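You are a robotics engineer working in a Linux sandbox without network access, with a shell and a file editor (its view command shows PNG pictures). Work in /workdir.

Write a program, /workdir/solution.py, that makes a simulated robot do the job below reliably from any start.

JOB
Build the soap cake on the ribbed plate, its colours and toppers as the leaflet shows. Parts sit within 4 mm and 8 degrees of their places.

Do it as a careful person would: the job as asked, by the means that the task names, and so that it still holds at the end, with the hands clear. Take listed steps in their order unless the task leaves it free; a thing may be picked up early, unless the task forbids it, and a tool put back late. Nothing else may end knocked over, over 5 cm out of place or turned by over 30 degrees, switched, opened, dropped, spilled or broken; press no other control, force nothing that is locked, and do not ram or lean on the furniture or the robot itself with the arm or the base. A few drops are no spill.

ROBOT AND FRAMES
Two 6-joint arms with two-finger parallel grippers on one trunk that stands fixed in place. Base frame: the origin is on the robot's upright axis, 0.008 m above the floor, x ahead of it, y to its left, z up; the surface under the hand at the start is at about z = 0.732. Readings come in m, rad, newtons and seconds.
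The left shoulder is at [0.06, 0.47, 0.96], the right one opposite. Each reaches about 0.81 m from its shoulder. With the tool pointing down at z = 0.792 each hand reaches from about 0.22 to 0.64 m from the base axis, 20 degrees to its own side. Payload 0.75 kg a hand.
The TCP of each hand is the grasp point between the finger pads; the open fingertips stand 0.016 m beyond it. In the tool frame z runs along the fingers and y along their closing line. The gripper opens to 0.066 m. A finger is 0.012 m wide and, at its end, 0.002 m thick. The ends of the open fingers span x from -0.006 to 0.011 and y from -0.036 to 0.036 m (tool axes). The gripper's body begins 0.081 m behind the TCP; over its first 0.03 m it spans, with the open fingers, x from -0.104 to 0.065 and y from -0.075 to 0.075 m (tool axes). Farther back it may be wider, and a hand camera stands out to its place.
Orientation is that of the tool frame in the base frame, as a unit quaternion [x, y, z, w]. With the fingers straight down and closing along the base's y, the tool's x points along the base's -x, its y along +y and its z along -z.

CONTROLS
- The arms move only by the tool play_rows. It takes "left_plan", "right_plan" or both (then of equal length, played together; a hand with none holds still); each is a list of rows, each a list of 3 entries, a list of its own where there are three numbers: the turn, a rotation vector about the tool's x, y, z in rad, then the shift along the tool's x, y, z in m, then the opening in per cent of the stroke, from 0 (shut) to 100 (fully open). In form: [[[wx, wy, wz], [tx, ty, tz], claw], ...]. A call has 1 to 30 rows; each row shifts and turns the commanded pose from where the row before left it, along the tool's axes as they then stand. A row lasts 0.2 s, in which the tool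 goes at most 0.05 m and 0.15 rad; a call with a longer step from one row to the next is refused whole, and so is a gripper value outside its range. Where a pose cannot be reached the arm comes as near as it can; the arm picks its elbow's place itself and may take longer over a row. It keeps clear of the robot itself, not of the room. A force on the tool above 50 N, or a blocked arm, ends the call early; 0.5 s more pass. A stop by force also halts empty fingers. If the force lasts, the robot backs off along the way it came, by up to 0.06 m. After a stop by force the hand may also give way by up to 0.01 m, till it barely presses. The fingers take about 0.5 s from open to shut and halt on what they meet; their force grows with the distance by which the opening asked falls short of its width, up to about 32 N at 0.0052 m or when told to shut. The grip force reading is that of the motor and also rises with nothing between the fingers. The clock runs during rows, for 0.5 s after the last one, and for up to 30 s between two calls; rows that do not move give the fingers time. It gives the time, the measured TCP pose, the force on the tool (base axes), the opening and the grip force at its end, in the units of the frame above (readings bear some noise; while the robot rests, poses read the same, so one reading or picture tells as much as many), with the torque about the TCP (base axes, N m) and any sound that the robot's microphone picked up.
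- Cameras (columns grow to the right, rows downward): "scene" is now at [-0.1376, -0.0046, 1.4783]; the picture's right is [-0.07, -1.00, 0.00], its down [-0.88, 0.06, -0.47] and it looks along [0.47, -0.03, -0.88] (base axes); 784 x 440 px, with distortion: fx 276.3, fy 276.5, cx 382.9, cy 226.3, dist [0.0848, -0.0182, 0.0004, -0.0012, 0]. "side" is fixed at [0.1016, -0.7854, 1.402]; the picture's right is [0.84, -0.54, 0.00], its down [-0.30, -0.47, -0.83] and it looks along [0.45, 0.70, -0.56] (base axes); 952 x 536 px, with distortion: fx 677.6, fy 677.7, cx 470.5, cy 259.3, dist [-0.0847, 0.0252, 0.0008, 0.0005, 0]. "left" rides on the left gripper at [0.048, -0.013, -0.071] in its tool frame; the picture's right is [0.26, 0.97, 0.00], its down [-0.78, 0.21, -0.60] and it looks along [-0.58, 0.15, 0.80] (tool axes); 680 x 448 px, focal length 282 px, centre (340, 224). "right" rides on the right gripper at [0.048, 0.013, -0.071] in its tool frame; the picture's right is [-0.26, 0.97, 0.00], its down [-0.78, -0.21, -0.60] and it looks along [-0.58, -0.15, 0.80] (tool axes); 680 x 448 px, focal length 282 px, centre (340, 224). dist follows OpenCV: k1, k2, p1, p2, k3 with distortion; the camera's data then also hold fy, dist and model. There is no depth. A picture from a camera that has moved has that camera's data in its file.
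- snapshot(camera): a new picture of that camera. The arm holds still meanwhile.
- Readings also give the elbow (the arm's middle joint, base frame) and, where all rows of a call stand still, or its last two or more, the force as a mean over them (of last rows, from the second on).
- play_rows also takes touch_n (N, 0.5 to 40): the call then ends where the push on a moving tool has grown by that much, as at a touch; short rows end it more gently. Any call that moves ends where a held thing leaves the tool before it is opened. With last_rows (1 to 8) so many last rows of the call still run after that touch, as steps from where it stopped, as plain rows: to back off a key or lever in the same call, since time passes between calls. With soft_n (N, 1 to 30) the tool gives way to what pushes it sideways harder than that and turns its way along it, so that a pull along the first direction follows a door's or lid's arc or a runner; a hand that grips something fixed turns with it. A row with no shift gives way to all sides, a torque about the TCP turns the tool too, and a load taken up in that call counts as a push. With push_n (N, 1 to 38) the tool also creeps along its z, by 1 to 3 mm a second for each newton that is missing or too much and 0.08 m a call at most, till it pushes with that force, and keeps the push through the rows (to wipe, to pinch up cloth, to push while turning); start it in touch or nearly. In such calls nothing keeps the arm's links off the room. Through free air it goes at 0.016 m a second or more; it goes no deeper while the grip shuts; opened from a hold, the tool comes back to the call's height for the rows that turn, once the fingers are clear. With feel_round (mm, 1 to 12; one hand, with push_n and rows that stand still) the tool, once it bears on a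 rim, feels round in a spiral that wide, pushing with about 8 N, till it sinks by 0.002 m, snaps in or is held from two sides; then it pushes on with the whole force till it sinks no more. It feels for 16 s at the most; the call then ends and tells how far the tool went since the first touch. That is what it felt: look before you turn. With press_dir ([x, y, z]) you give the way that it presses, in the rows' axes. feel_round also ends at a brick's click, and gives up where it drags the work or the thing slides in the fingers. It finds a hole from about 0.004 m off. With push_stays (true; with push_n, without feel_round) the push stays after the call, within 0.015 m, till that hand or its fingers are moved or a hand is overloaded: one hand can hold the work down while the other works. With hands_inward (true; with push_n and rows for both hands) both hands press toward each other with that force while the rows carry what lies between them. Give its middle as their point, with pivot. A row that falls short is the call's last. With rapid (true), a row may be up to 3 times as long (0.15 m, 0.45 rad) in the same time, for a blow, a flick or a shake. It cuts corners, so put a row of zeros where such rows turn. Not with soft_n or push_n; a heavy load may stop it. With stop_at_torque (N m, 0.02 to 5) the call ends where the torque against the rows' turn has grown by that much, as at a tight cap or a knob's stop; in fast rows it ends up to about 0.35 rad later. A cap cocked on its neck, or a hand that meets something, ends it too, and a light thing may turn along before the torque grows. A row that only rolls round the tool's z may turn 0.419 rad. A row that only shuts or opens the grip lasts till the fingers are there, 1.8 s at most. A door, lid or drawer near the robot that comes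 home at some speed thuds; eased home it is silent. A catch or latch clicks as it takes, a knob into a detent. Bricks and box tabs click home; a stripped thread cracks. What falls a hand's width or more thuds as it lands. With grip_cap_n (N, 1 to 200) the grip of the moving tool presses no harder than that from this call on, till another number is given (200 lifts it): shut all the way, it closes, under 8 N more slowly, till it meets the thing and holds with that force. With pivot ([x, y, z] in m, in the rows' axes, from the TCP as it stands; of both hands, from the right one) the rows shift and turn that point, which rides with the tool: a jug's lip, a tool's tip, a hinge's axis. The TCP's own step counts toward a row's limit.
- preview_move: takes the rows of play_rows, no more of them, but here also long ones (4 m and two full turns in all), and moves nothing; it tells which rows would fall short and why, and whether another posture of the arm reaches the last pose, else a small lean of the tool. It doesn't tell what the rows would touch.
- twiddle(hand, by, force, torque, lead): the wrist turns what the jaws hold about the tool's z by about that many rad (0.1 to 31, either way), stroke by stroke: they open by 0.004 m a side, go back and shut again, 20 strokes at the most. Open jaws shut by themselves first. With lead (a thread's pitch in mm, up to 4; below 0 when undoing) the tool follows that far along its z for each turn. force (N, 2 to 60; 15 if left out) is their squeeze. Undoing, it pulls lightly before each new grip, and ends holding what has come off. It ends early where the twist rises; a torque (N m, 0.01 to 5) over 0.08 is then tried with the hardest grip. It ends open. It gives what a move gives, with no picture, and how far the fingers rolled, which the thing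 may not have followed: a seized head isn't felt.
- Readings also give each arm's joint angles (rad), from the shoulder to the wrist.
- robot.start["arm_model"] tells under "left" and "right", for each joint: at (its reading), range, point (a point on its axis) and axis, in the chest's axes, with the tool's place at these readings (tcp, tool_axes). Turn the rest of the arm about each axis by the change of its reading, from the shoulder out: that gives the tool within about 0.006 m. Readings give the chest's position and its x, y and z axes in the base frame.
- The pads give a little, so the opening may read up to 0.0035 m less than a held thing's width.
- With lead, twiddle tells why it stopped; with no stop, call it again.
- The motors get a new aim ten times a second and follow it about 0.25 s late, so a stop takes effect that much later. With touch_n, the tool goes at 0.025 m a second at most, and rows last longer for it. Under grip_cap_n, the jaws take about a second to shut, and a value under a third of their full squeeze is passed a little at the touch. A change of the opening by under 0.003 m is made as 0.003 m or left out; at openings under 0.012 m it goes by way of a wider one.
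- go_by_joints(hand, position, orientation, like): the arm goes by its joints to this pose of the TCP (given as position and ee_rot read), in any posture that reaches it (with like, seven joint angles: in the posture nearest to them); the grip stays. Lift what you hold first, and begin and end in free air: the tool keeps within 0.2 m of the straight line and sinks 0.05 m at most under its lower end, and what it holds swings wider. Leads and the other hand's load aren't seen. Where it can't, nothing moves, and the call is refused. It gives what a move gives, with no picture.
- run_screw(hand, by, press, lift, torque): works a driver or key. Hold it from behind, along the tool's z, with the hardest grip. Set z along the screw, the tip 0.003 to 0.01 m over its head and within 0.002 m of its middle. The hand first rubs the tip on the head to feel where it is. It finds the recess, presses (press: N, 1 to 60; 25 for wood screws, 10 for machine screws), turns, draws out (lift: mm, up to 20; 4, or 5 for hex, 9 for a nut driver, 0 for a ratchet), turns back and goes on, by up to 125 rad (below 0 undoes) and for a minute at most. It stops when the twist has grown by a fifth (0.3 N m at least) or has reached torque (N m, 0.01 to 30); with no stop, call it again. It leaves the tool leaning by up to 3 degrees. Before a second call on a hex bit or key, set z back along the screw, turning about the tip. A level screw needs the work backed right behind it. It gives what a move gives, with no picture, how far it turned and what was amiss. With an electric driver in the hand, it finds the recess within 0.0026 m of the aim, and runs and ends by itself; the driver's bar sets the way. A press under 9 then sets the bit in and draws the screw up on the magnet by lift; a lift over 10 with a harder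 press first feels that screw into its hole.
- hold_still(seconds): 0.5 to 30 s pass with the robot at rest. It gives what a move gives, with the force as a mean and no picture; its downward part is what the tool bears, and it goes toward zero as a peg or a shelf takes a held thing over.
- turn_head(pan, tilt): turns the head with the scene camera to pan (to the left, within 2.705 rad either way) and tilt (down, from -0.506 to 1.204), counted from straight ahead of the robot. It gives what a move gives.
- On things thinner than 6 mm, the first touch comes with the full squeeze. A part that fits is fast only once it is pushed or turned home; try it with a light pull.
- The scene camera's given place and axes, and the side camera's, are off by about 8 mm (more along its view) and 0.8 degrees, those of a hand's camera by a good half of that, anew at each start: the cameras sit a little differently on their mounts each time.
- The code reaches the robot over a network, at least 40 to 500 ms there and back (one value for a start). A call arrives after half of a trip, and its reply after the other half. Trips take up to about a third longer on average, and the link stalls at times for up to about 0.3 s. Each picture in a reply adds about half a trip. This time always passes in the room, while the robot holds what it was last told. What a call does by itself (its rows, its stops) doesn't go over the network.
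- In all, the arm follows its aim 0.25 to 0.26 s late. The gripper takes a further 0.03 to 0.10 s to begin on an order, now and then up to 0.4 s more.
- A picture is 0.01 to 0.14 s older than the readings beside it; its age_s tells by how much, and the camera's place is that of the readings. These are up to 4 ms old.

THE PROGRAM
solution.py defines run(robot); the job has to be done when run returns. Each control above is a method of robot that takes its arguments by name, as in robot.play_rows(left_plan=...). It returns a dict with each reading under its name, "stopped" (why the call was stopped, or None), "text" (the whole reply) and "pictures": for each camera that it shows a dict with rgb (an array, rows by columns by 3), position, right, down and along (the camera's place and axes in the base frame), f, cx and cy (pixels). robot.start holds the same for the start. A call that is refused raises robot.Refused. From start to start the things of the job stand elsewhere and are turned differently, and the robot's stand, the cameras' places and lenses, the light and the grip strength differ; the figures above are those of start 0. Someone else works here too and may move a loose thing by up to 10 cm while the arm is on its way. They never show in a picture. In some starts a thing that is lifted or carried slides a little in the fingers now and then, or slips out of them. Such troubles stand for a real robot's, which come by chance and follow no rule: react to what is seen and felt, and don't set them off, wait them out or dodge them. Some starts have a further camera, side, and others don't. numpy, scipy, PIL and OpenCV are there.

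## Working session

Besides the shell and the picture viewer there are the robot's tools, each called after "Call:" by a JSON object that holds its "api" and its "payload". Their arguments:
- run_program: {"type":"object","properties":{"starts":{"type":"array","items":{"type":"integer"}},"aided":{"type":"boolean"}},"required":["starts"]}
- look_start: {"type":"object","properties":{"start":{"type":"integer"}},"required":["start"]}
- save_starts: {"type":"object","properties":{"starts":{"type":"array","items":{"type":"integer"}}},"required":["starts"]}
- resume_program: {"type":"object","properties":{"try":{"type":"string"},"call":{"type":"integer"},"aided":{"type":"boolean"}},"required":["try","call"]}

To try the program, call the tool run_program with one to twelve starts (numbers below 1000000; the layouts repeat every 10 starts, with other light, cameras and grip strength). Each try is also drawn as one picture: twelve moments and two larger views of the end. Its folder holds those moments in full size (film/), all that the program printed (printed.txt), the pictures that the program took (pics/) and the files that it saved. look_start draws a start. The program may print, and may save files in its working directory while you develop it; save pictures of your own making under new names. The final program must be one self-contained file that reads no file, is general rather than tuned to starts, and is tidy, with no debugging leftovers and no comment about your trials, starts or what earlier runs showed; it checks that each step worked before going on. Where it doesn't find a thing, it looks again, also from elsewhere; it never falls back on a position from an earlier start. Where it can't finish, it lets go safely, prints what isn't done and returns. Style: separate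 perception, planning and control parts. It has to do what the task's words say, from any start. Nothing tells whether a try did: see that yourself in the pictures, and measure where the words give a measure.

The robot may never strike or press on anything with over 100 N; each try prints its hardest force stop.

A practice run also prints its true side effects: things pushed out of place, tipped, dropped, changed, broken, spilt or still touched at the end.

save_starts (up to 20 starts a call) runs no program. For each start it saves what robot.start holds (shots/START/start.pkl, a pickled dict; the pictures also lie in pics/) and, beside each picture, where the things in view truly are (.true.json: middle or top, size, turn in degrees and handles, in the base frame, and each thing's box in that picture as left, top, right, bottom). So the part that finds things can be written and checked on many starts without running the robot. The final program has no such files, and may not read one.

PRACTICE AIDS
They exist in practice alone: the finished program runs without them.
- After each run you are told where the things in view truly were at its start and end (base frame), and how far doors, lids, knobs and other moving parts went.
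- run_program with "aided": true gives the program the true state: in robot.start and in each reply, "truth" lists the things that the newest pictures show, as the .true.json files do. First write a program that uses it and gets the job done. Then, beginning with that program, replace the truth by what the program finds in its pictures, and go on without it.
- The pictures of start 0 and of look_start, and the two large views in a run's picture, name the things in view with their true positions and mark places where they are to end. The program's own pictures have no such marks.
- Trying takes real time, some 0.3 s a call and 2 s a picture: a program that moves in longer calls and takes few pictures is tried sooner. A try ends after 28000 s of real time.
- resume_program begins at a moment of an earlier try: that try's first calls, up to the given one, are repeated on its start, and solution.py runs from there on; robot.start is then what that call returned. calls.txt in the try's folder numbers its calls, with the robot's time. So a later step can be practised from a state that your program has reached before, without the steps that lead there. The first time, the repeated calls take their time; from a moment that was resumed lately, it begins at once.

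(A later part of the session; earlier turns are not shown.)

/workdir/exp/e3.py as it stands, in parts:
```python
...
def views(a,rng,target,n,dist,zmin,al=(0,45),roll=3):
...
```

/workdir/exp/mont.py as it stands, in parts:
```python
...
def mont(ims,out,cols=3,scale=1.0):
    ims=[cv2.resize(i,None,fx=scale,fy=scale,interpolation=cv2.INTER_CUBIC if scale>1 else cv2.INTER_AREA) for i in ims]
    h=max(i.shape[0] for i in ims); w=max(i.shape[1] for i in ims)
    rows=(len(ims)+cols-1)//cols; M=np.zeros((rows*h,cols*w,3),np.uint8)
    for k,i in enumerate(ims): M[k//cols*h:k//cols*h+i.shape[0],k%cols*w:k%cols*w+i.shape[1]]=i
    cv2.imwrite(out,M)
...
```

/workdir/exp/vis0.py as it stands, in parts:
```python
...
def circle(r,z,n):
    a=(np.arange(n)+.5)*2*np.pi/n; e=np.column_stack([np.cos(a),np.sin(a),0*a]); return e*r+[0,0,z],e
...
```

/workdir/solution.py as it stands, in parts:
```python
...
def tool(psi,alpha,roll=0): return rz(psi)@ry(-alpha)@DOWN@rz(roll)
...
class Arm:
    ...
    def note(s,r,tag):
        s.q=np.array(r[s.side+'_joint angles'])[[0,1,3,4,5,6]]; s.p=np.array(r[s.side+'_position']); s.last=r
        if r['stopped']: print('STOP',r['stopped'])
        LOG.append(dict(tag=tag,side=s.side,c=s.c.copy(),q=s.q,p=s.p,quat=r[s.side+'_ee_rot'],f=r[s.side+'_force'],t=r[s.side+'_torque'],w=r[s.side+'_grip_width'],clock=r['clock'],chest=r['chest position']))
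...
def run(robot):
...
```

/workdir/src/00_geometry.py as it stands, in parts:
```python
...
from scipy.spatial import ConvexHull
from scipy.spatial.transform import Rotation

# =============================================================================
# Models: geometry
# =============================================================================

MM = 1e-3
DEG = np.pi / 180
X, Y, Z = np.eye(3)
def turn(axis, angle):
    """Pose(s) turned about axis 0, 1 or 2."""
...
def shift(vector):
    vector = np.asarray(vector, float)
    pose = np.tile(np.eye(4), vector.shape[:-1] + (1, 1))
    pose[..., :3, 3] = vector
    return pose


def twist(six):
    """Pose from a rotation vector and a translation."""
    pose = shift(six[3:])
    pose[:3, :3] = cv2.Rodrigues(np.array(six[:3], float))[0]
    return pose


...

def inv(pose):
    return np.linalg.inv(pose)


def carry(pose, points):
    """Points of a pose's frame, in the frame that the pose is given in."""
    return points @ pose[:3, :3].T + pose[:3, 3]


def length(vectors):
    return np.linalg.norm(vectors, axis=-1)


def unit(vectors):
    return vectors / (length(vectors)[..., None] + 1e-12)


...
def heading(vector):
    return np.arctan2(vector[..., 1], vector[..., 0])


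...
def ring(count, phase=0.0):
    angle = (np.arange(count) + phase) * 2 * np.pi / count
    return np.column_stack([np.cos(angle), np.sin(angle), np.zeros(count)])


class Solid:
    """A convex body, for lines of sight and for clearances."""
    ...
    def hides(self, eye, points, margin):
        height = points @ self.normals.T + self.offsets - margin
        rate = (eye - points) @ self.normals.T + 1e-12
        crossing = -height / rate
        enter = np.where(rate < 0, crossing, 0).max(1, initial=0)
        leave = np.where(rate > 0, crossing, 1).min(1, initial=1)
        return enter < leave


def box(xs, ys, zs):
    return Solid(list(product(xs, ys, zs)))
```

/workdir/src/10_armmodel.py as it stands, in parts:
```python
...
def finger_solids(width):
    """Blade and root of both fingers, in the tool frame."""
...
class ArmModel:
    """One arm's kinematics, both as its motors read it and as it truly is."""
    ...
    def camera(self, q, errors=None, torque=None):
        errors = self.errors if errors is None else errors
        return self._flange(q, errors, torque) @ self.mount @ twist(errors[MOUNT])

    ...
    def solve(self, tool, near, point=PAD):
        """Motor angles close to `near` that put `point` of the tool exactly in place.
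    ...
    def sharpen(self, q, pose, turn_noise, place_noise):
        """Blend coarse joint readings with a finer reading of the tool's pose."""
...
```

View /workdir/view/a.png

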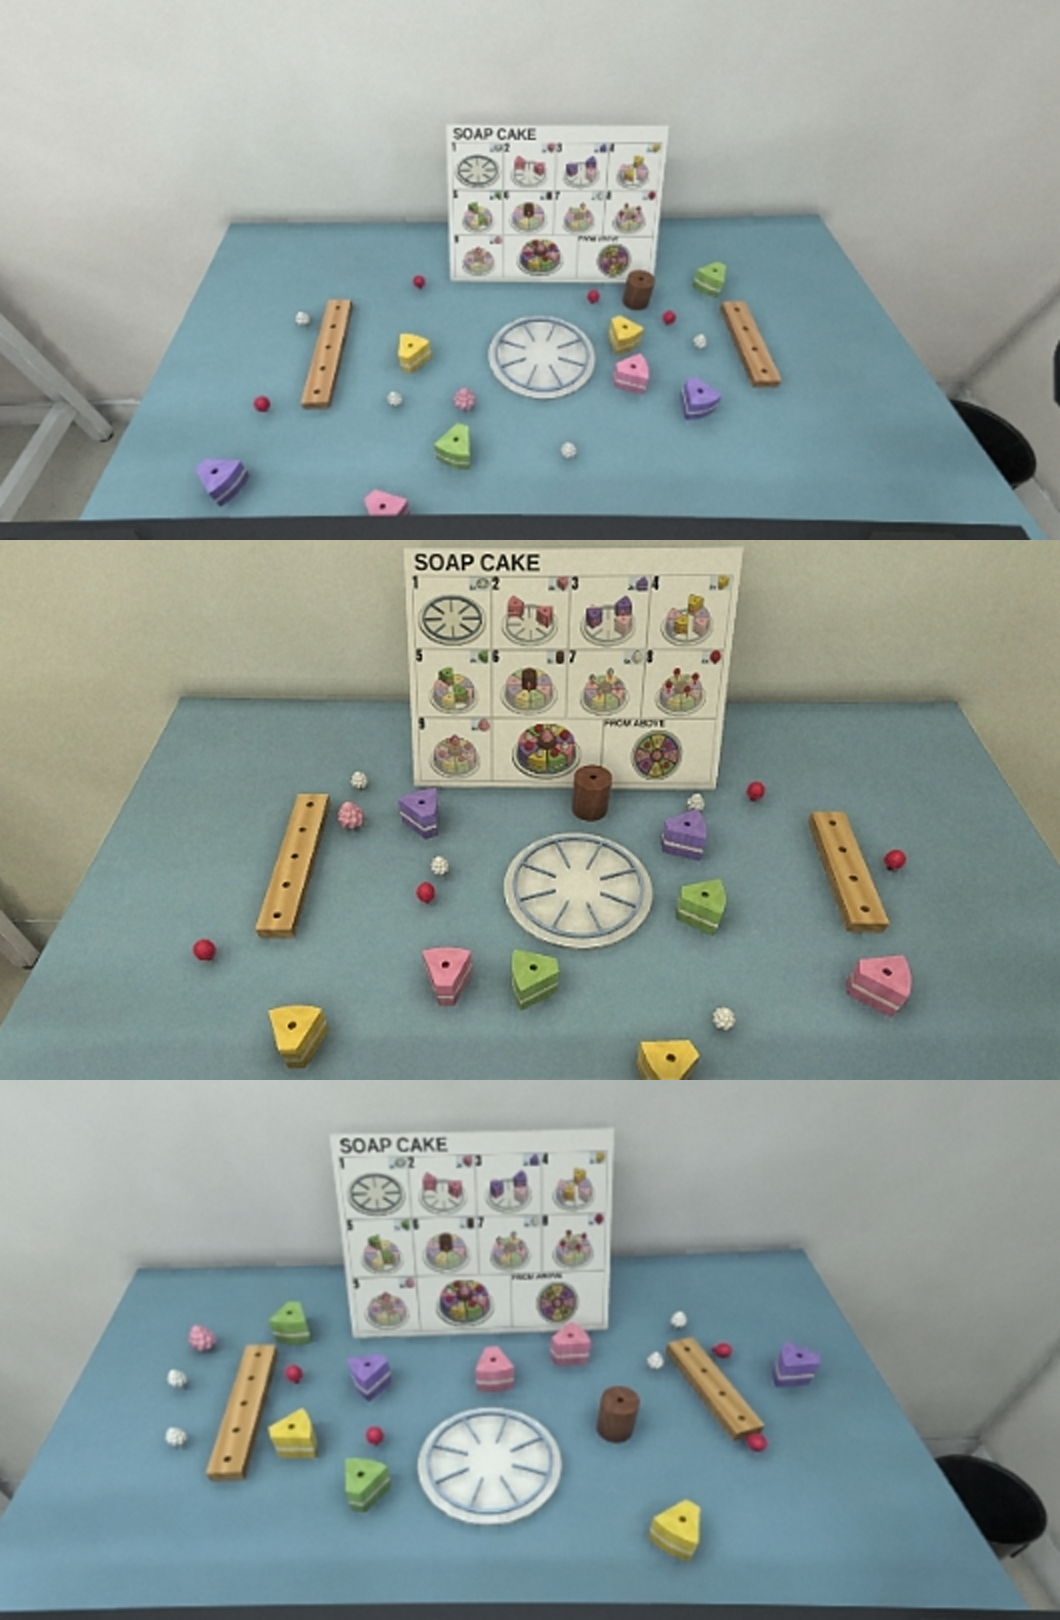

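```bash
cd /workdir && cat > src/20_shapes.py <<'E'
# =============================================================================
# Models: the things on the table
# =============================================================================

# Proportions of the kit; its size is measured anew at each run.
PLATE = dict(radius=98, brim=8, floor=8.9, rim_in=81.9, rim_out=86.3, rim=15,
             rib_from=32.3, rib_width=2.65, rib=14.45)
WEDGE = dict(inner=28, hole_at=55, outer=80, gap=2.28, height=45, hole=4.2,
             band_low=20, band_high=25)
CORE = dict(radius=25, height=60, hole=4.2)
PEG = dict(radius=3.25, length=11)
HEADS = {  # mean outline above the peg, as radius and height
    "swirl": [(8, 11), (11.2, 15), (9.5, 22), (6, 29), (0.3, 36.6)],
    "rose": [(12, 11), (16.8, 17), (14.2, 27.5), (9, 38), (0.4, 49.4)],
    "berry": [(11.7 * np.sin(a), 21.4 - 11.7 * np.cos(a)) for a in np.linspace(0.45, 3.1, 13)],
}
LYING = {"swirl": (60, 112), "rose": (48, 112), "berry": (64,)}   # degrees from upright
RACK = dict(pitch=50, width=42, height=15)
LEAFLET = dict(width=420, height=297, lean=15)

# What tells an edge in a picture: the thing's colour ends, it gets darker, or any change.
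PAINT, SHADE, CREASE = range(3)
EDGE = np.dtype([(name, float, 3) for name in ("point", "along", "outward", "front", "back")]
                + [("sign", int), ("rough", float)])


def marks(points, along, outward, front, back=None, sign=PAINT, rough=0.0):
    """Points of an edge, which shows where the face `front` is seen and `back` is not."""
    edge = np.zeros(len(points), EDGE)
    values = points, along, outward, front, -front if back is None else back, sign, rough
    for name, value in zip(EDGE.names, values):
        edge[name] = value
    return edge


def corner(points, one, other, inward=False):
    """The edge between two faces, as an outline from either side."""
    outward = (one + other) * (-1 if inward else 1)
    return [marks(points, np.cross(one, other), outward, *faces)
            for faces in ((one, other), (other, one))]


def crease(points, one, other):
    return marks(points, np.cross(one, other), one - other, one, -other, CREASE)


def hole_edge(radius, height):
    spokes = ring(16)
    return marks(spokes * radius + height * Z, np.cross(Z, spokes), -spokes, Z, sign=SHADE)


def between(start, end, count):
    return start + np.outer((np.arange(count) + 0.7) / (count + 0.4), end - start)


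def lathe(profile, sides=24):
    return Solid(np.vstack([ring(sides) * radius + height * Z for radius, height in profile]))


@dataclass(eq=False)
class Shape:
    """A kind of thing. Its frame has z up and the origin in its underside."""
    name: str
    solids: list
    edges: list
    round_parts: list = field(default_factory=list)     # solid, and its outline's roughness
    undersides: list = field(default_factory=lambda: [-Z])
    period: float = 2 * np.pi                           # of its symmetry about z; 0 if round

    def __post_init__(self):
        self.corners = np.vstack([solid.corners for solid in self.solids])
        self.height = self.corners[:, 2].max()
        self.centre = self.height / 2 * Z
        self.radius = length(self.corners - self.centre).max()

    def rests(self, turns):
        """Poses in which it can lie on level ground at the origin; upright ones first."""
        poses = []
        for down in self.undersides:
            lying = turn(1, np.arccos(-down[2])) @ turn(2, -heading(down))
            lying[2, 3] = -carry(lying, self.corners)[:, 2].min()
            period = self.period if abs(down[2]) == 1 else 2 * np.pi
            poses += [turn(2, period * i / turns) @ lying for i in range(turns if period else 1)]
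        return poses

    def edges_from(self, eye):
        """Its edges that face an eye, given in the shape's own frame."""
        outlines = [marks(*solid.outline(eye), unit(eye - solid.centre), rough=rough)
                    for solid, rough in self.round_parts]
        edges = np.concatenate(self.edges + outlines)
        sight = unit(eye - edges["point"])
        front, back = ((edges[face] * sight).sum(1) for face in ("front", "back"))
        edges = edges[(front > 0.1) & (back < -0.1 * (edges["sign"] == CREASE))]
        for solid in self.solids[:-1]:
            edges = edges[~solid.hides(eye, edges["point"], -0.2 * MM)]
        return edges


def plate_shape(radius, brim, floor, rim_in, rim_out, rim, rib_from, rib_width, rib):
    spokes = ring(96, 0.5)
    edges = corner(spokes * radius + brim * Z, spokes, Z) + corner(spokes * radius, spokes, -Z)
    walls = [(spokes * rim_out, spokes, rim), (spokes * rim_in, -spokes, rim)]
    for along, side in product(ring(8, 0.5), (1, -1)):
        face = side * np.cross(Z, along)
        walls.append((between(along * rib_from, along * rim_in * 0.94, 10) + face * rib_width / 2,
                      face, rib))
    for foot, face, height in walls:
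        edges += corner(foot + height * Z, face, Z, inward=True)
        edges += corner(foot + floor * Z, face, -Z, inward=True)
    body = lathe([(radius, 0), (radius, brim), (rim_out, floor)], 32)
    return Shape("plate", [body], edges, period=np.pi / 4)


def wedge_shape(inner, hole_at, outer, gap, height, hole, band_low, band_high):
    half = np.pi / 8
    narrow = inner * np.tan(half) - gap / np.cos(half)
    arc = np.linspace(-1, 1, 7) * (half - np.arcsin(gap / outer))
    plan = np.array([[inner, narrow, 0], [inner, -narrow, 0]]
                    + [[outer * np.cos(a), outer * np.sin(a), 0] for a in arc]) - hole_at * X
    ends = np.roll(plan, -1, 0)
    faces = unit(np.cross(ends - plan, Z))
    edges = [hole_edge(hole, height)]
    for start, end, face, before in zip(plan, ends, faces, np.roll(faces, 1, 0)):
        line = between(start, end, round(length(end - start) / outer * 20))
        for level, band, cap in ((height, band_high, Z), (0, band_low, -Z)):
            edges += corner(line + level * Z, face, cap) + [crease(line + level * Z, face, cap)]
            edges.append(marks(line[::2] + band * Z, end - start, -cap, face))
        edges += corner(between(start, start + height * Z, 10), face, before)
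    return Shape("wedge", [Solid(np.vstack([plan, plan + height * Z]))], edges,
                 undersides=[-Z, Z, faces[1], faces[-1], X, -X])


def core_shape(radius, height, hole):
    body = lathe([(radius, 0), (radius, height)], 48)
    spokes = ring(32)
    edges = [hole_edge(hole, height), crease(spokes * radius + height * Z, spokes, Z),
             crease(spokes * radius, spokes, -Z)]
    return Shape("core", [body], edges, [(body, 0.0)], [-Z, Z, X], period=0)


def topper_shape(name, scale):
    profile = np.array(HEADS[name]) * scale * MM
    peg = sized(PEG, scale)
    head = lathe(profile)
    stem = lathe([(peg["radius"], 0), (peg["radius"], peg["length"] * 1.3)])
    rough = profile[:, 0].max() * (0.015 if name == "berry" else 0.05)
    undersides = [-Z] + [np.sin(a * DEG) * X - np.cos(a * DEG) * Z for a in LYING[name]]
    return Shape(name, [head, stem], [], [(head, rough), (stem, 0.0)], undersides, period=0)


def rack_shape(holes, pitch, width, height):
    plan = ring(4, 0.5) * [holes * pitch, width, 0] / np.sqrt(2)
    edges = []
    for start, end in zip(plan, np.roll(plan, -1, 0)):
        line, face = between(start, end, 10), unit(np.cross(end - start, Z))
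        edges += corner(line, face, -Z) + corner(line + height * Z, face, Z)
    return Shape(f"rack of {holes}", [Solid(np.vstack([plan, plan + height * Z]))], edges,
                 period=np.pi)


def fingers_shape(width):
    """The fingers as their own hand's camera sees them, in the tool frame."""
    lines = [((-3, 0, 15.5), (-13, 0, -34.5), X), ((-3, 0, 15.5), (9.3, 0, 15.5), -Z),
             ((9.3, 2, 15.5), (18.5, 16.3, -24.5), -Y)]
    edges = []
    for side, (start, end, darker) in product((1, -1), lines):
        start, end = (np.array([start, end]) * MM + width / 2 * Y) * [1, side, 1]
        edges.append(marks(between(start, end, 14), end - start, darker * [1, side, 1], -Z,
                           sign=SHADE))
    return Shape("fingers", finger_solids(width), edges)


def sized(proportions, scale):
    return {name: value * scale * MM for name, value in proportions.items()}


def kit_shapes(scale):
    shapes = [plate_shape(**sized(PLATE, scale)), wedge_shape(**sized(WEDGE, scale)),
              core_shape(**sized(CORE, scale))]
    shapes += [topper_shape(name, scale) for name in HEADS]
    shapes += [rack_shape(holes, **sized(RACK, scale)) for holes in (4, 5)]
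    return {shape.name: shape for shape in shapes}


@dataclass(eq=False)
class Thing:
    shape: Shape
    colour: str
    pose: np.ndarray
    seen_from: float = np.inf       # distance of the nearest look at it so far

    @property
    def centre(self):
        return carry(self.pose, self.shape.centre)

    @property
    def corners(self):
        return carry(self.pose, self.shape.corners)

    @property
    def kind(self):
        return self.colour, self.shape.name

    def distance(self, points):
        local = carry(inv(self.pose), points)
        return np.min([solid.distance(local) for solid in self.shape.solids], axis=0)

    def hides(self, eye, points, margin):
        hidden = np.zeros(len(points), bool)
        aside = length(np.cross(unit(points - eye), self.centre - eye))
        near = aside < self.shape.radius + margin
        if near.any():
            back = inv(self.pose)
            for solid in self.shape.solids:
                hidden[near] |= solid.hides(carry(back, eye), carry(back, points[near]), margin)
        return hidden


E
python3 - <<'E'
import re
p='/workdir/src/00_geometry.py'; s=open(p).read()
s=s.replace('''        return enter < leave

''','''        return enter < leave

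    def outline(self, eye, count=40):
        """Points all round its outline, with the outline's direction and the outward one."""
        sight = unit(self.centre - eye)
        across = np.linalg.svd(sight[None])[2][1:]
        rays = self.corners - eye
        flat = rays @ across.T / np.maximum(rays @ sight, MM)[:, None]
        loop = self.corners[cv2.convexHull(flat.astype(np.float32), returnPoints=False)[:, 0]]
        steps = np.roll(loop, -1, 0) - loop
        way = np.r_[0, np.cumsum(length(steps @ across.T))]
        at = np.interp((np.arange(count) + 0.5) / count * way[-1], way, np.arange(len(way)))
        index = at.astype(int)
        points = loop[index] + steps[index] * (at - index)[:, None]
        return points, steps[index], points - self.centre

''')
s=s.replace('''def inv(pose):''','''def about(point, move):
    """The same move, made about `point` instead of the origin."""
    return shift(point) @ move @ shift(-np.asarray(point))


def inv(pose):''')
open(p,'w').write(s)
E
cat > src/30_fitting.py <<'E'
# =============================================================================
# Perception: pictures, and laying shapes on them
# =============================================================================

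COLOURS = {  # hue in degrees, and the range of saturation, under white light
    "table": (200, 0.19, 0.5), "white": (40, 0, 0.04), "pink": (342, 0.2, 0.45),
    "red": (351, 0.6, 0.9), "purple": (268, 0.2, 0.55), "yellow": (50, 0.45, 0.85),
    "green": (90, 0.3, 0.7), "brown": (25, 0.35, 0.65),
}


def tint_of(rgb):
    """Hue and saturation as one complex number."""
    return (rgb @ np.exp(2j * np.pi / 3 * np.arange(3)).astype(np.complex64)) / (rgb.max(-1) + 6)


def unlikeness(tint, colour):
    hue, least, most = COLOURS[colour]
    aligned = tint * np.complex64(np.exp(-1j * hue * DEG))
    return np.abs(aligned - aligned.real.clip(least, most))


def camera_pose(picture):
    pose = shift(picture["position"])
    axes = np.column_stack([picture["right"], picture["down"], picture["along"]])
    pose[:3, :3] = Rotation.from_matrix(axes).as_matrix()
    return pose


class View:
    """A picture without distortion or colour cast, and where it was taken from."""

    def __init__(self, picture, pose, white=(1, 1, 1), fingers=None):
        self.raw = np.asarray(picture["rgb"])
        self.f = picture["f"]
        self.centre = np.array([picture["cx"], picture["cy"]]) - 0.5
        if "dist" in picture:
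            lens, plain = (np.array([[self.f, 0, self.centre[0]], [0, fy, self.centre[1]],
                                     [0, 0, 1]]) for fy in (picture["fy"], self.f))
            self.raw = cv2.undistort(self.raw, lens, np.array(picture["dist"]), None, plain)
        self.size = np.array(self.raw.shape[1::-1])
        self.pose = pose
        self.fingers = [fingers] if fingers else []
        self.balance(white)

    def balance(self, white):
        gains = (np.max(white) / np.array(white)).astype(np.float32)
        self.rgb = cv2.GaussianBlur(np.minimum(self.raw * gains, 255), (0, 0), 0.7)
        vars(self).pop("labels", None)

    @property
    def eye(self):
        return self.pose[:3, 3]

    @cached_property
    def labels(self):
        """Where each colour shows."""
        tint = tint_of(self.rgb)
        nearest = np.argmin([unlikeness(tint, colour) for colour in COLOURS], axis=0)
        clear = (self.rgb.max(2) > 40) & ~self.mask(self.fingers)
        return {colour: (nearest == i) & clear for i, colour in enumerate(COLOURS)}

    def project(self, points):
        local = (points - self.eye) @ self.pose[:3, :3]
        return local[..., :2] / np.maximum(local[..., 2:], 2 * MM) * self.f + self.centre

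    def rays(self, pixels):
        flat = (np.asarray(pixels, float) - self.centre) / self.f
        return flat @ self.pose[:3, :2].T + self.pose[:3, 2]

    def on_level(self, pixels, height):
        rays = self.rays(pixels)
        return self.eye + rays * (height - self.eye[2]) / np.minimum(rays[..., 2:], -1e-3)

    def frames(self, pixels, border=3):
        return ((pixels > border) & (pixels < self.size - 1 - border)).all(-1)

    def shows(self, points, others=(), margin=2 * MM):
        shown = self.frames(self.project(points))
        for other in [*self.fingers, *others]:
            shown[shown] = ~other.hides(self.eye, points[shown], margin)
        return shown

    def sample(self, pixels):
        pixels = pixels.astype(np.float32).reshape(len(pixels), -1, 2)
        return cv2.remap(self.rgb, pixels, None, cv2.INTER_CUBIC, borderMode=cv2.BORDER_REPLICATE)

    def outlines(self, thing):
        return [cv2.convexHull(self.project(carry(thing.pose, solid.corners)).astype(np.float32))
                for solid in thing.shape.solids]

    def mask(self, things, grow=0):
        mask = np.zeros(self.size[::-1], np.uint8)
        for thing in things:
            if ((thing.corners - self.eye) @ self.pose[:3, 2]).max() > 10 * MM:
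                for outline in self.outlines(thing):
                    cv2.fillConvexPoly(mask, outline.round().astype(np.int32), 1)
        return cv2.dilate(mask, None, iterations=grow) > 0


def doubt(tilt, yaw, across, up):
    """Covariance of a pose, from degrees and millimetres."""
    return np.diag(np.r_[np.array([tilt, tilt, yaw]) * DEG, np.array([across, across, up]) * MM]) ** 2


def find_edges(view, pixels, normals, signs, colour, reach):
    """How far along each normal the wanted edge lies, in pixels; NaN where there is none."""
    steps = np.arange(-np.ceil(reach.max()) - 2, np.ceil(reach.max()) + 2.1, 0.5)
    line = view.sample(pixels[:, None] + normals[:, None] * steps[:, None]).clip(0)
    change = line[:, 2:] - line[:, :-2]
    slope = length(change - 0.6 * change.mean(2, keepdims=True))
    before, peak, after = slope[:, 2:-4], slope[:, 3:-3], slope[:, 4:-2]
    unlike = np.minimum(unlikeness(tint_of(line), colour), 0.25)
    light = np.log(line.max(2) + 10)
    contrast = np.choose(signs[:, None], [(unlike[:, 8:] - 1.2 * unlike[:, :-8] - 0.03) * 4,
                                          light[:, :-8] - light[:, 8:] - 0.12,
                                          (unlike[:, 8:] + unlike[:, :-8] < 0.16) * (peak - 2.0)])
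    steps = steps[4:-4]
    score = np.sqrt(contrast.clip(0) * peak) * (peak >= before) * (peak > after)
    score *= (1.5 - (steps / reach[:, None]) ** 2) * (np.abs(steps) <= reach[:, None])
    best = np.arange(len(pixels)), score.argmax(1)
    bend = np.minimum(before[best] - 2 * peak[best] + after[best], -1e-6)
    offset = steps[best[1]] + 0.25 * (before[best] - after[best]) / bend
    return np.where(score[best] > 0, offset, np.nan)


def match_edges(view, thing, others, reach):
    """Points on a thing's edges, with their pull on it, their miss and its usual size."""
    edges = thing.shape.edges_from(carry(inv(thing.pose), view.eye))
    points = carry(thing.pose, edges["point"])
    nearer = points + 3 * MM * unit(view.eye - points)
    shown = view.shows(nearer, [other for other in others if other is not thing], 1.0 * MM)
    edges, points = edges[shown], points[shown]
    if not shown.any():
        return points, points, np.zeros(0), np.zeros(0), np.zeros(0)
    pixels = view.project(points)
    along, outward = (view.project(carry(thing.pose, edges["point"] + 1e-4 * unit(edges[way])))
                      - pixels for way in ("along", "outward"))
    normals = unit(along[:, ::-1] * [1, -1])
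    normals *= np.where((normals * outward).sum(1, keepdims=True) < 0, -1, 1)
    zoom = view.f / ((points - view.eye) @ view.pose[:3, 2])
    noise = np.hypot(0.35, edges["rough"] * zoom)
    miss = find_edges(view, pixels, normals, edges["sign"], thing.colour, reach + 2 * noise)
    recede = -(normals * (pixels - view.centre)).sum(1) / view.f
    pull = np.column_stack([normals, recede]) @ view.pose[:3, :3].T * zoom[:, None]
    return points, pull, miss, noise, edges["sign"]


@dataclass
class Fit:
    support: float          # share of the edge points in view that lie on an edge
    count: int              # how many those are
    hole: float             # the same share for the hole's rim alone; 1 if it is out of view
    doubt: np.ndarray

    @property
    def good(self):
        return self.support > 0.55 and self.count >= 12


def fit(views, things, others, prior, reach=6):
    """Move things, as one body, till their edges lie on those of the pictures."""
    pivot, poses = things[0].centre, [thing.pose for thing in things]
    stiffness, moved = inv(prior), np.zeros(6)
    for reach in np.r_[np.geomspace(reach, 1.5, 3 + int(reach) // 3), 1.5]:
        matches = [match_edges(view, thing, others, reach) for view in views for thing in things]
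        points, pull, miss, noise, signs = (np.concatenate(part) for part in zip(*matches))
        rates = np.hstack([np.cross(points - pivot - moved[3:], pull), pull])
        found, miss, step = np.isfinite(miss), np.nan_to_num(miss), np.zeros(6)
        for _ in range(4):
            rest = (miss - rates @ step) / (0.4 * reach + 2 * noise)
            weighted = rates.T * found / (2 * noise * (1 + rest ** 2)) ** 2
            sureness = weighted @ rates + stiffness
            step = np.linalg.solve(sureness, weighted @ miss - stiffness @ moved)
        moved += step
        for thing, pose in zip(things, poses):
            thing.pose = about(pivot, twist(moved)) @ pose
    close = found & (np.abs(miss - rates @ step) < 0.5 + 2 * noise)
    sure, rim = close[signs != CREASE], close[signs == SHADE]
    return Fit(sure.sum() / max(len(sure), 1), sure.sum(), rim.mean() if len(rim) > 5 else 1.0,
               inv(sureness))


def slide(view, thing, evidence, reach):
    """Where near its place in the picture a thing's silhouette covers the evidence best.

    Evidence is 1 for the thing's colour, -1 for the table and 0 for what tells nothing.
    Gives the pixel of the thing's centre, and a score of at most 1.
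    """
    outlines = view.outlines(thing)
    low, high = np.vstack(outlines).min((0, 1)), np.vstack(outlines).max((0, 1))
    zoom = 32 / np.sqrt(np.prod(high - low))
    inside = np.zeros(np.ceil((high - low) * zoom + 12).astype(int)[::-1], np.float32)
    for outline in outlines:
        cv2.fillConvexPoly(inside, (((outline - low) * zoom + 6) * 16).astype(np.int32), 1, shift=4)
    around = cv2.dilate(inside, None, iterations=5) - cv2.dilate(inside, None)
    room = int(reach * zoom) + 1
    crop = np.column_stack([np.eye(2) * zoom, 6 + room - low * zoom])
    patch = cv2.warpAffine(evidence, crop, [n + 2 * room for n in inside.shape[::-1]])
    scores = (cv2.matchTemplate(patch, inside, cv2.TM_CCORR)
              - cv2.matchTemplate(patch.clip(0), around, cv2.TM_CCORR))
    _, score, _, best = cv2.minMaxLoc(scores)
    return view.project(thing.centre) + (np.array(best) - room) / zoom, score / inside.sum()


E
cat > build.sh <<'E'
#!/bin/sh
# usage: ./build.sh [extra.py ...]   extras are appended (development only)
cd /workdir && cat src/*.py "$@" | python3 -c "import sys;sys.stdout.write(sys.stdin.read().rstrip()+'\n')" > solution.py && python3 -m py_compile solution.py && wc -l solution.py
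E
chmod +x build.sh
cat > exp/lib.py <<'E'
import os; os.environ['OMP_NUM_THREADS']='1'; os.environ['OPENBLAS_NUM_THREADS']='1'
import glob,sys,pickle,time
for _f in sorted(glob.glob('/workdir/src/*.py')): exec(compile(open(_f).read(),_f,'exec'))
sys.path.insert(0,'/workdir/exp'); from mont import mont
np.set_printoptions(linewidth=200,suppress=True,precision=3)
cv2.setNumThreads(1)
def draw(view,things,others=(),k=2,crop=None,flip=True):
    im=cv2.resize(view.rgb.clip(0,255).astype(np.uint8)[:,:,::-1],None,fx=k,fy=k,interpolation=cv2.INTER_CUBIC)
    for t in things:
        pts,pull,miss,noise,sg=match_edges(view,t,others,1.5)
        for p,m,n in zip(view.project(pts),miss,noise):
            cv2.circle(im,tuple(int(x) for x in ((p+.5)*k-.5)*16),10+2*k,(0,160,0) if abs(m)<.5+2*n else (0,0,255),-1,cv2.LINE_AA,4)
    if crop is not None:
        c=view.project(things[0].centre); im=cv2.getRectSubPix(im,(int(crop*k),int(crop*k)),tuple(float(x) for x in np.clip(c,0,view.size-1)*k))
    return im[::-1,::-1].copy() if flip else im
E
cat > exp/f1.py <<'E'
exec(open('/workdir/exp/lib.py').read())
st=pickle.load(open('shots/0/start.pkl','rb'))
old=pickle.load(open('exp/views.pkl','rb'))
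for s in (0,3,7):
    L=pickle.load(open(f'runs/007_start{s}/log.pkl','rb')); T=[l for l in L if l['tag']=='scene'][0]['truth'][0]
    K=kit_shapes(1.0); P0=shift(np.r_[T['centre'][:2],T['foot_top_z'][0]])@turn(2,T['yaw']*DEG)
    for side in('left','right'):
        m=ArmModel(side,st); out=[]; W=[];TB=[]; t0=time.time()
        for l in L:
            if l['tag']!='pic plate' or l['side']!=side: continue
            q=m.sharpen(l['q']*m.signs,camera_pose(l['pic'])@inv(m.mount),3e-4,1e-4)
            v=View(l['pic'],m.camera(q),fingers=Thing(fingers_shape(l['w']),'white',m.tool(q)))
            pts=carry(P0,np.vstack([ring(40)*r for r in(.14,.17,.2)])); pts=pts[v.shows(pts)]
            tb=np.median(v.sample(v.project(pts))[:,0],0); v.balance(tb/[.68,.9,1])
            th=Thing(K['plate'],'white',P0.copy())
            ev=v.labels['white'].astype(np.float32)-v.labels['table']
            px,sc=slide(v,th,ev,45); th.pose=shift(v.on_level(px,th.centre[2])-th.centre)@th.pose
            f=fit([v],[th],[],doubt(5,8,20,20),14); out.append((round(sc,2),round(f.support,2)))
            pts=carry(th.pose,np.vstack([ring(8)*r for r in(.01,.02,.05,.065)])+.009*Z); pts=pts[v.shows(pts)]; v.balance((1,1,1)); W.append(np.median(v.sample(v.project(pts))[:,0],0)); TB.append(tb)
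        W=np.array(W); R=np.array(TB)/W; R/=R[:,2:]
        print(s,side,' '.join('%.2f/%.2f'%o for o in out),round(time.time()-t0,1)); print('   white',np.median(W,0),(W/W[:,1:2]).std(0),'table',np.median(R,0),R.std(0))
E
python3 exp/f1.py
```

```text
0 left 0.06/0.30 0.16/0.35 0.09/0.17 0.01/0.36 0.13/0.36 0.16/0.35 0.04/0.14 0.13/0.13 0.13/0.07 0.38/0.91 0.36/0.95 0.32/0.27 0.40/0.96 0.29/0.95 0.18/0.77 0.19/0.77 0.12/0.25 0.18/0.83 0.23/0.90 -0.07/0.66 -0.15/0.15 0.13/0.97 1.6
   white [219.39  213.499 220.488] [0.003 0.    0.006] table [0.741 0.92  1.   ] [0.013 0.008 0.   ]
0 right 0.18/0.85 0.23/0.73 0.31/0.97 0.27/0.33 0.22/0.92 0.27/0.32 0.27/0.96 0.11/0.24 0.33/0.55 0.32/0.94 0.28/0.90 0.13/0.95 0.16/0.94 0.26/0.95 0.15/0.93 0.14/0.82 0.10/0.29 0.23/0.38 0.31/0.34 -0.05/0.09 -0.05/0.76 0.04/0.28 1.6
   white [232.403 222.309 214.944] [0.01  0.    0.009] table [0.743 0.906 1.   ] [0.017 0.01  0.   ]
3 left -0.77/0.08 -0.77/0.16 -0.83/0.08 -0.68/0.10 -0.67/0.11 -0.59/0.08 -0.18/0.19 0.17/0.94 -0.77/0.06 -0.65/0.11 -0.82/0.01 -0.72/0.07 -0.82/0.09 -0.84/0.09 -0.87/0.05 -0.78/0.07 -0.51/0.08 -0.58/0.09 -0.78/0.10 -0.85/0.10 -0.40/0.09 -0.71/0.04 1.6
   white [160.96  180.95  172.943] [0.069 0.    0.063] table [0.836 0.971 1.   ] [0.121 0.077 0.   ]
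3 right -0.84/0.10 0.31/0.97 -0.67/0.06 -0.80/0.06 -0.69/0.06 -0.75/0.07 -0.84/0.10 -0.80/0.07 -0.68/0.09 -0.76/0.13 -0.76/0.15 -0.30/0.09 0.01/0.66 -0.37/0.21 -0.55/0.12 -0.68/0.15 -0.79/0.09 0.07/0.93 -0.44/0.10 -0.73/0.07 -0.65/0.12 -0.50/0.05 1.5
   white [173.146 179.555 182.929] [0.065 0.    0.052] table [0.821 0.943 1.   ] [0.12 0.06 0.  ]
7 left 0.46/0.77 0.54/0.87 0.55/0.97 0.56/0.95 0.57/0.90 0.52/0.89 0.52/0.93 0.52/0.93 0.59/0.93 0.55/0.94 0.52/0.96 0.58/0.89 0.65/0.92 0.46/0.90 0.61/0.96 0.42/0.93 0.50/0.87 0.50/0.83 0.60/0.93 0.43/0.79 0.52/0.92 0.59/0.92 1.5
   white [247.925 246.49  248.6  ] [0.002 0.    0.004] table [0.697 0.874 1.   ] [0.009 0.005 0.   ]
7 right 0.52/0.90 0.57/0.89 0.56/0.93 0.50/0.97 0.30/0.90 0.50/0.93 0.55/0.96 0.48/0.88 0.38/0.92 0.28/0.63 0.07/0.55 0.38/0.89 0.51/0.88 -0.17/0.17 0.44/0.78 0.47/0.84 0.45/0.86 0.43/0.47 0.44/0.96 0.49/0.82 0.53/0.90 0.40/0.64 1.5
   white [232.059 239.569 239.054] [0.009 0.    0.005] table [0.723 0.881 1.   ] [0.014 0.009 0.   ]
```

```bash
cd /workdir && python3 - <<'E'
p='/workdir/src/30_fitting.py'; s=open(p).read()
s=s.replace('''    "table": (200, 0.19, 0.5), "white"''','''    "white"''')
s=s.replace('''def unlikeness(tint, colour):
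    hue, least, most = COLOURS[colour]
''','''def unlikeness(tint, hue, least, most):
''')
s=s.replace("white=(1, 1, 1), fingers=None","light=None, fingers=None")
s=s.replace('''        self.balance(white)

    def balance(self, white):
        gains = (np.max(white) / np.array(white)).astype(np.float32)
        self.rgb = cv2.GaussianBlur(np.minimum(self.raw * gains, 255), (0, 0), 0.7)
        vars(self).pop("labels", None)
''','''        if light is not None:
            self.balance(light)

    def balance(self, light):
        """Light is how white things and the table look to this camera."""
        self.light = white, table = np.array(light, np.float32)
        gains = white.max() / white
        self.rgb = cv2.GaussianBlur(np.minimum(self.raw * gains, 255), (0, 0), 0.7)
        tint = tint_of(table * gains)
        self.colours = {**COLOURS, "table": (np.angle(tint) / DEG, abs(tint), 2 * abs(tint))}

    def measure_light(self, middle, radius):
        """Balance the colours on a stretch of table that has the white plate in it."""
        spots = np.random.default_rng(0).uniform(-radius, radius, (6000, 3)) * [1, 1, 0] + middle
        column, row = self.project(spots[self.shows(spots, margin=6 * MM)]).round().astype(int).T
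        seen = cv2.blur(self.raw, (3, 3))[row, column].astype(float)
        if len(seen) < 300:
            raise Trouble("the table is out of view")
        level, blue = seen.min(1), seen[:, 2] - seen[:, 0]
        table = np.median(seen[blue >= np.percentile(blue, 40)], axis=0)
        white = seen[level >= (table.min() + 2 * np.percentile(level, 99)) / 3]
        unclipped = white[white.max(1) <= max(240, np.percentile(white.max(1), 40))]
        self.balance([np.median(unclipped / unclipped.mean(1)[:, None], 0) * white.mean(), table])
''')
s=s.replace("unlikeness(tint, colour) for colour in COLOURS]","unlikeness(tint, *look) for look in self.colours.values()]").replace("enumerate(COLOURS)}","enumerate(self.colours)}")
s=s.replace("unlikeness(tint_of(line), colour)","unlikeness(tint_of(line), *view.colours[colour])")
open(p,'w').write(s)
p='/workdir/src/00_geometry.py'; s=open(p).read()
s=s.replace('''import Rotation

''','''import Rotation


class Trouble(Exception):
    """A step did not work out; the job takes a new look and tries again."""


''',1)
open(p,'w').write(s)
E
cat > exp/f1.py <<'E'
exec(open('/workdir/exp/lib.py').read())
st=pickle.load(open('shots/0/start.pkl','rb')); ims=[]
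for s in (0,3,7):
    L=pickle.load(open(f'runs/007_start{s}/log.pkl','rb')); T=[l for l in L if l['tag']=='scene'][0]['truth'][0]
    K=kit_shapes(1.0); P0=shift(np.r_[T['centre'][:2],T['foot_top_z'][0]])@turn(2,T['yaw']*DEG)
    for side in('left','right'):
        m=ArmModel(side,st); out=[]; W=[];TB=[]; t0=time.time()
        for l in L:
            if l['tag']!='pic plate' or l['side']!=side: continue
            q=m.sharpen(l['q']*m.signs,camera_pose(l['pic'])@inv(m.mount),3e-4,1e-4)
            v=View(l['pic'],m.camera(q),fingers=Thing(fingers_shape(l['w']),'white',m.tool(q))); v.measure_light(P0[:3,3],.2)
            th=Thing(K['plate'],'white',P0.copy())
            ev=v.labels['white'].astype(np.float32)-v.labels['table']
            px,sc=slide(v,th,ev,45); th.pose=shift(v.on_level(px,th.centre[2])-th.centre)@th.pose
            f=fit([v],[th],[],doubt(5,8,20,20),14); out.append((round(sc,2),round(f.support,2)))
            if f.support<.6: ims.append(draw(v,[th],k=1))
            W.append(v.light[0]); TB.append(v.light[1])
        W=np.array(W); R=np.array(TB)/W; R/=R[:,2:]
        print(s,side,' '.join('%.2f/%.2f'%o for o in out),round(time.time()-t0,1)); print('   white',np.median(W,0),(W/W[:,1:2]).std(0),'table',np.median(R,0),R.std(0))
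mont(ims[:9],'view/a.png',3,.9)
E
python3 exp/f1.py
```

```text
0 left 0.30/0.80 0.37/0.92 0.29/0.17 0.32/0.91 0.34/0.95 0.37/0.36 0.32/0.17 0.32/0.15 0.32/0.20 0.47/0.92 0.48/0.95 0.38/0.90 0.54/0.96 0.48/0.95 0.39/0.80 0.48/0.80 0.38/0.96 0.35/0.85 0.39/0.95 0.24/0.70 0.30/0.29 0.49/0.98 1.6
   white [215.852 210.401 218.12 ] [0.001 0.    0.003] table [0.732 0.918 1.   ] [0.008 0.004 0.   ]
0 right 0.41/0.87 0.37/0.92 0.40/0.97 0.40/0.93 0.41/0.95 0.42/0.92 0.44/0.97 0.45/0.95 0.41/0.98 0.46/0.92 0.49/0.90 0.44/0.95 0.46/0.95 0.44/0.96 0.45/0.94 0.37/0.83 0.34/0.79 0.44/0.96 0.46/0.93 0.34/0.25 0.31/0.78 0.30/0.79 1.5
   white [227.852 218.43  211.495] [0.002 0.    0.004] table [0.727 0.899 1.   ] [0.011 0.005 0.   ]
3 left 0.61/0.80 0.63/0.94 0.60/0.82 0.64/0.90 0.56/0.81 0.53/0.95 0.60/0.93 0.44/0.94 0.55/0.96 0.56/0.92 0.47/0.67 0.51/0.88 0.52/0.69 0.57/0.71 0.60/0.96 0.56/0.84 0.47/0.80 0.61/0.82 0.61/0.79 0.66/0.93 0.47/0.94 0.64/0.95 1.6
   white [208.66  222.33  204.818] [0.001 0.    0.004] table [0.763 0.903 1.   ] [0.008 0.007 0.   ]
3 right 0.49/0.88 0.40/0.97 0.58/0.95 0.63/0.93 0.53/0.94 0.58/0.26 0.56/0.98 0.55/0.96 0.53/0.96 0.54/0.98 0.63/0.91 0.58/0.89 0.57/0.43 0.59/0.95 0.58/0.92 0.54/0.95 0.57/0.36 0.58/0.94 0.44/0.90 0.41/0.76 0.54/0.83 0.32/0.94 1.6
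   white [205.588 210.905 205.652] [0.001 0.    0.005] table [0.765 0.902 1.   ] [0.012 0.011 0.   ]
7 left 0.53/0.78 0.67/0.88 0.68/0.97 0.69/0.95 0.69/0.91 0.66/0.90 0.59/0.93 0.56/0.93 0.69/0.94 0.67/0.95 0.60/0.96 0.62/0.90 0.75/0.92 0.50/0.89 0.70/0.96 0.46/0.93 0.57/0.90 0.64/0.84 0.70/0.93 0.52/0.81 0.62/0.94 0.72/0.91 1.5
   white [239.385 239.059 240.823] [0.001 0.    0.003] table [0.697 0.875 1.   ] [0.006 0.004 0.   ]
7 right 0.67/0.90 0.69/0.89 0.67/0.94 0.70/0.98 0.48/0.92 0.60/0.93 0.67/0.96 0.70/0.88 0.48/0.91 0.44/0.64 0.48/0.59 0.42/0.88 0.67/0.86 0.50/0.92 0.55/0.81 0.62/0.88 0.67/0.87 0.51/0.91 0.65/0.96 0.59/0.83 0.61/0.91 0.67/0.65 1.5
   white [229.606 237.503 237.916] [0.006 0.    0.003] table [0.717 0.88  1.   ] [0.01  0.004 0.   ]
```

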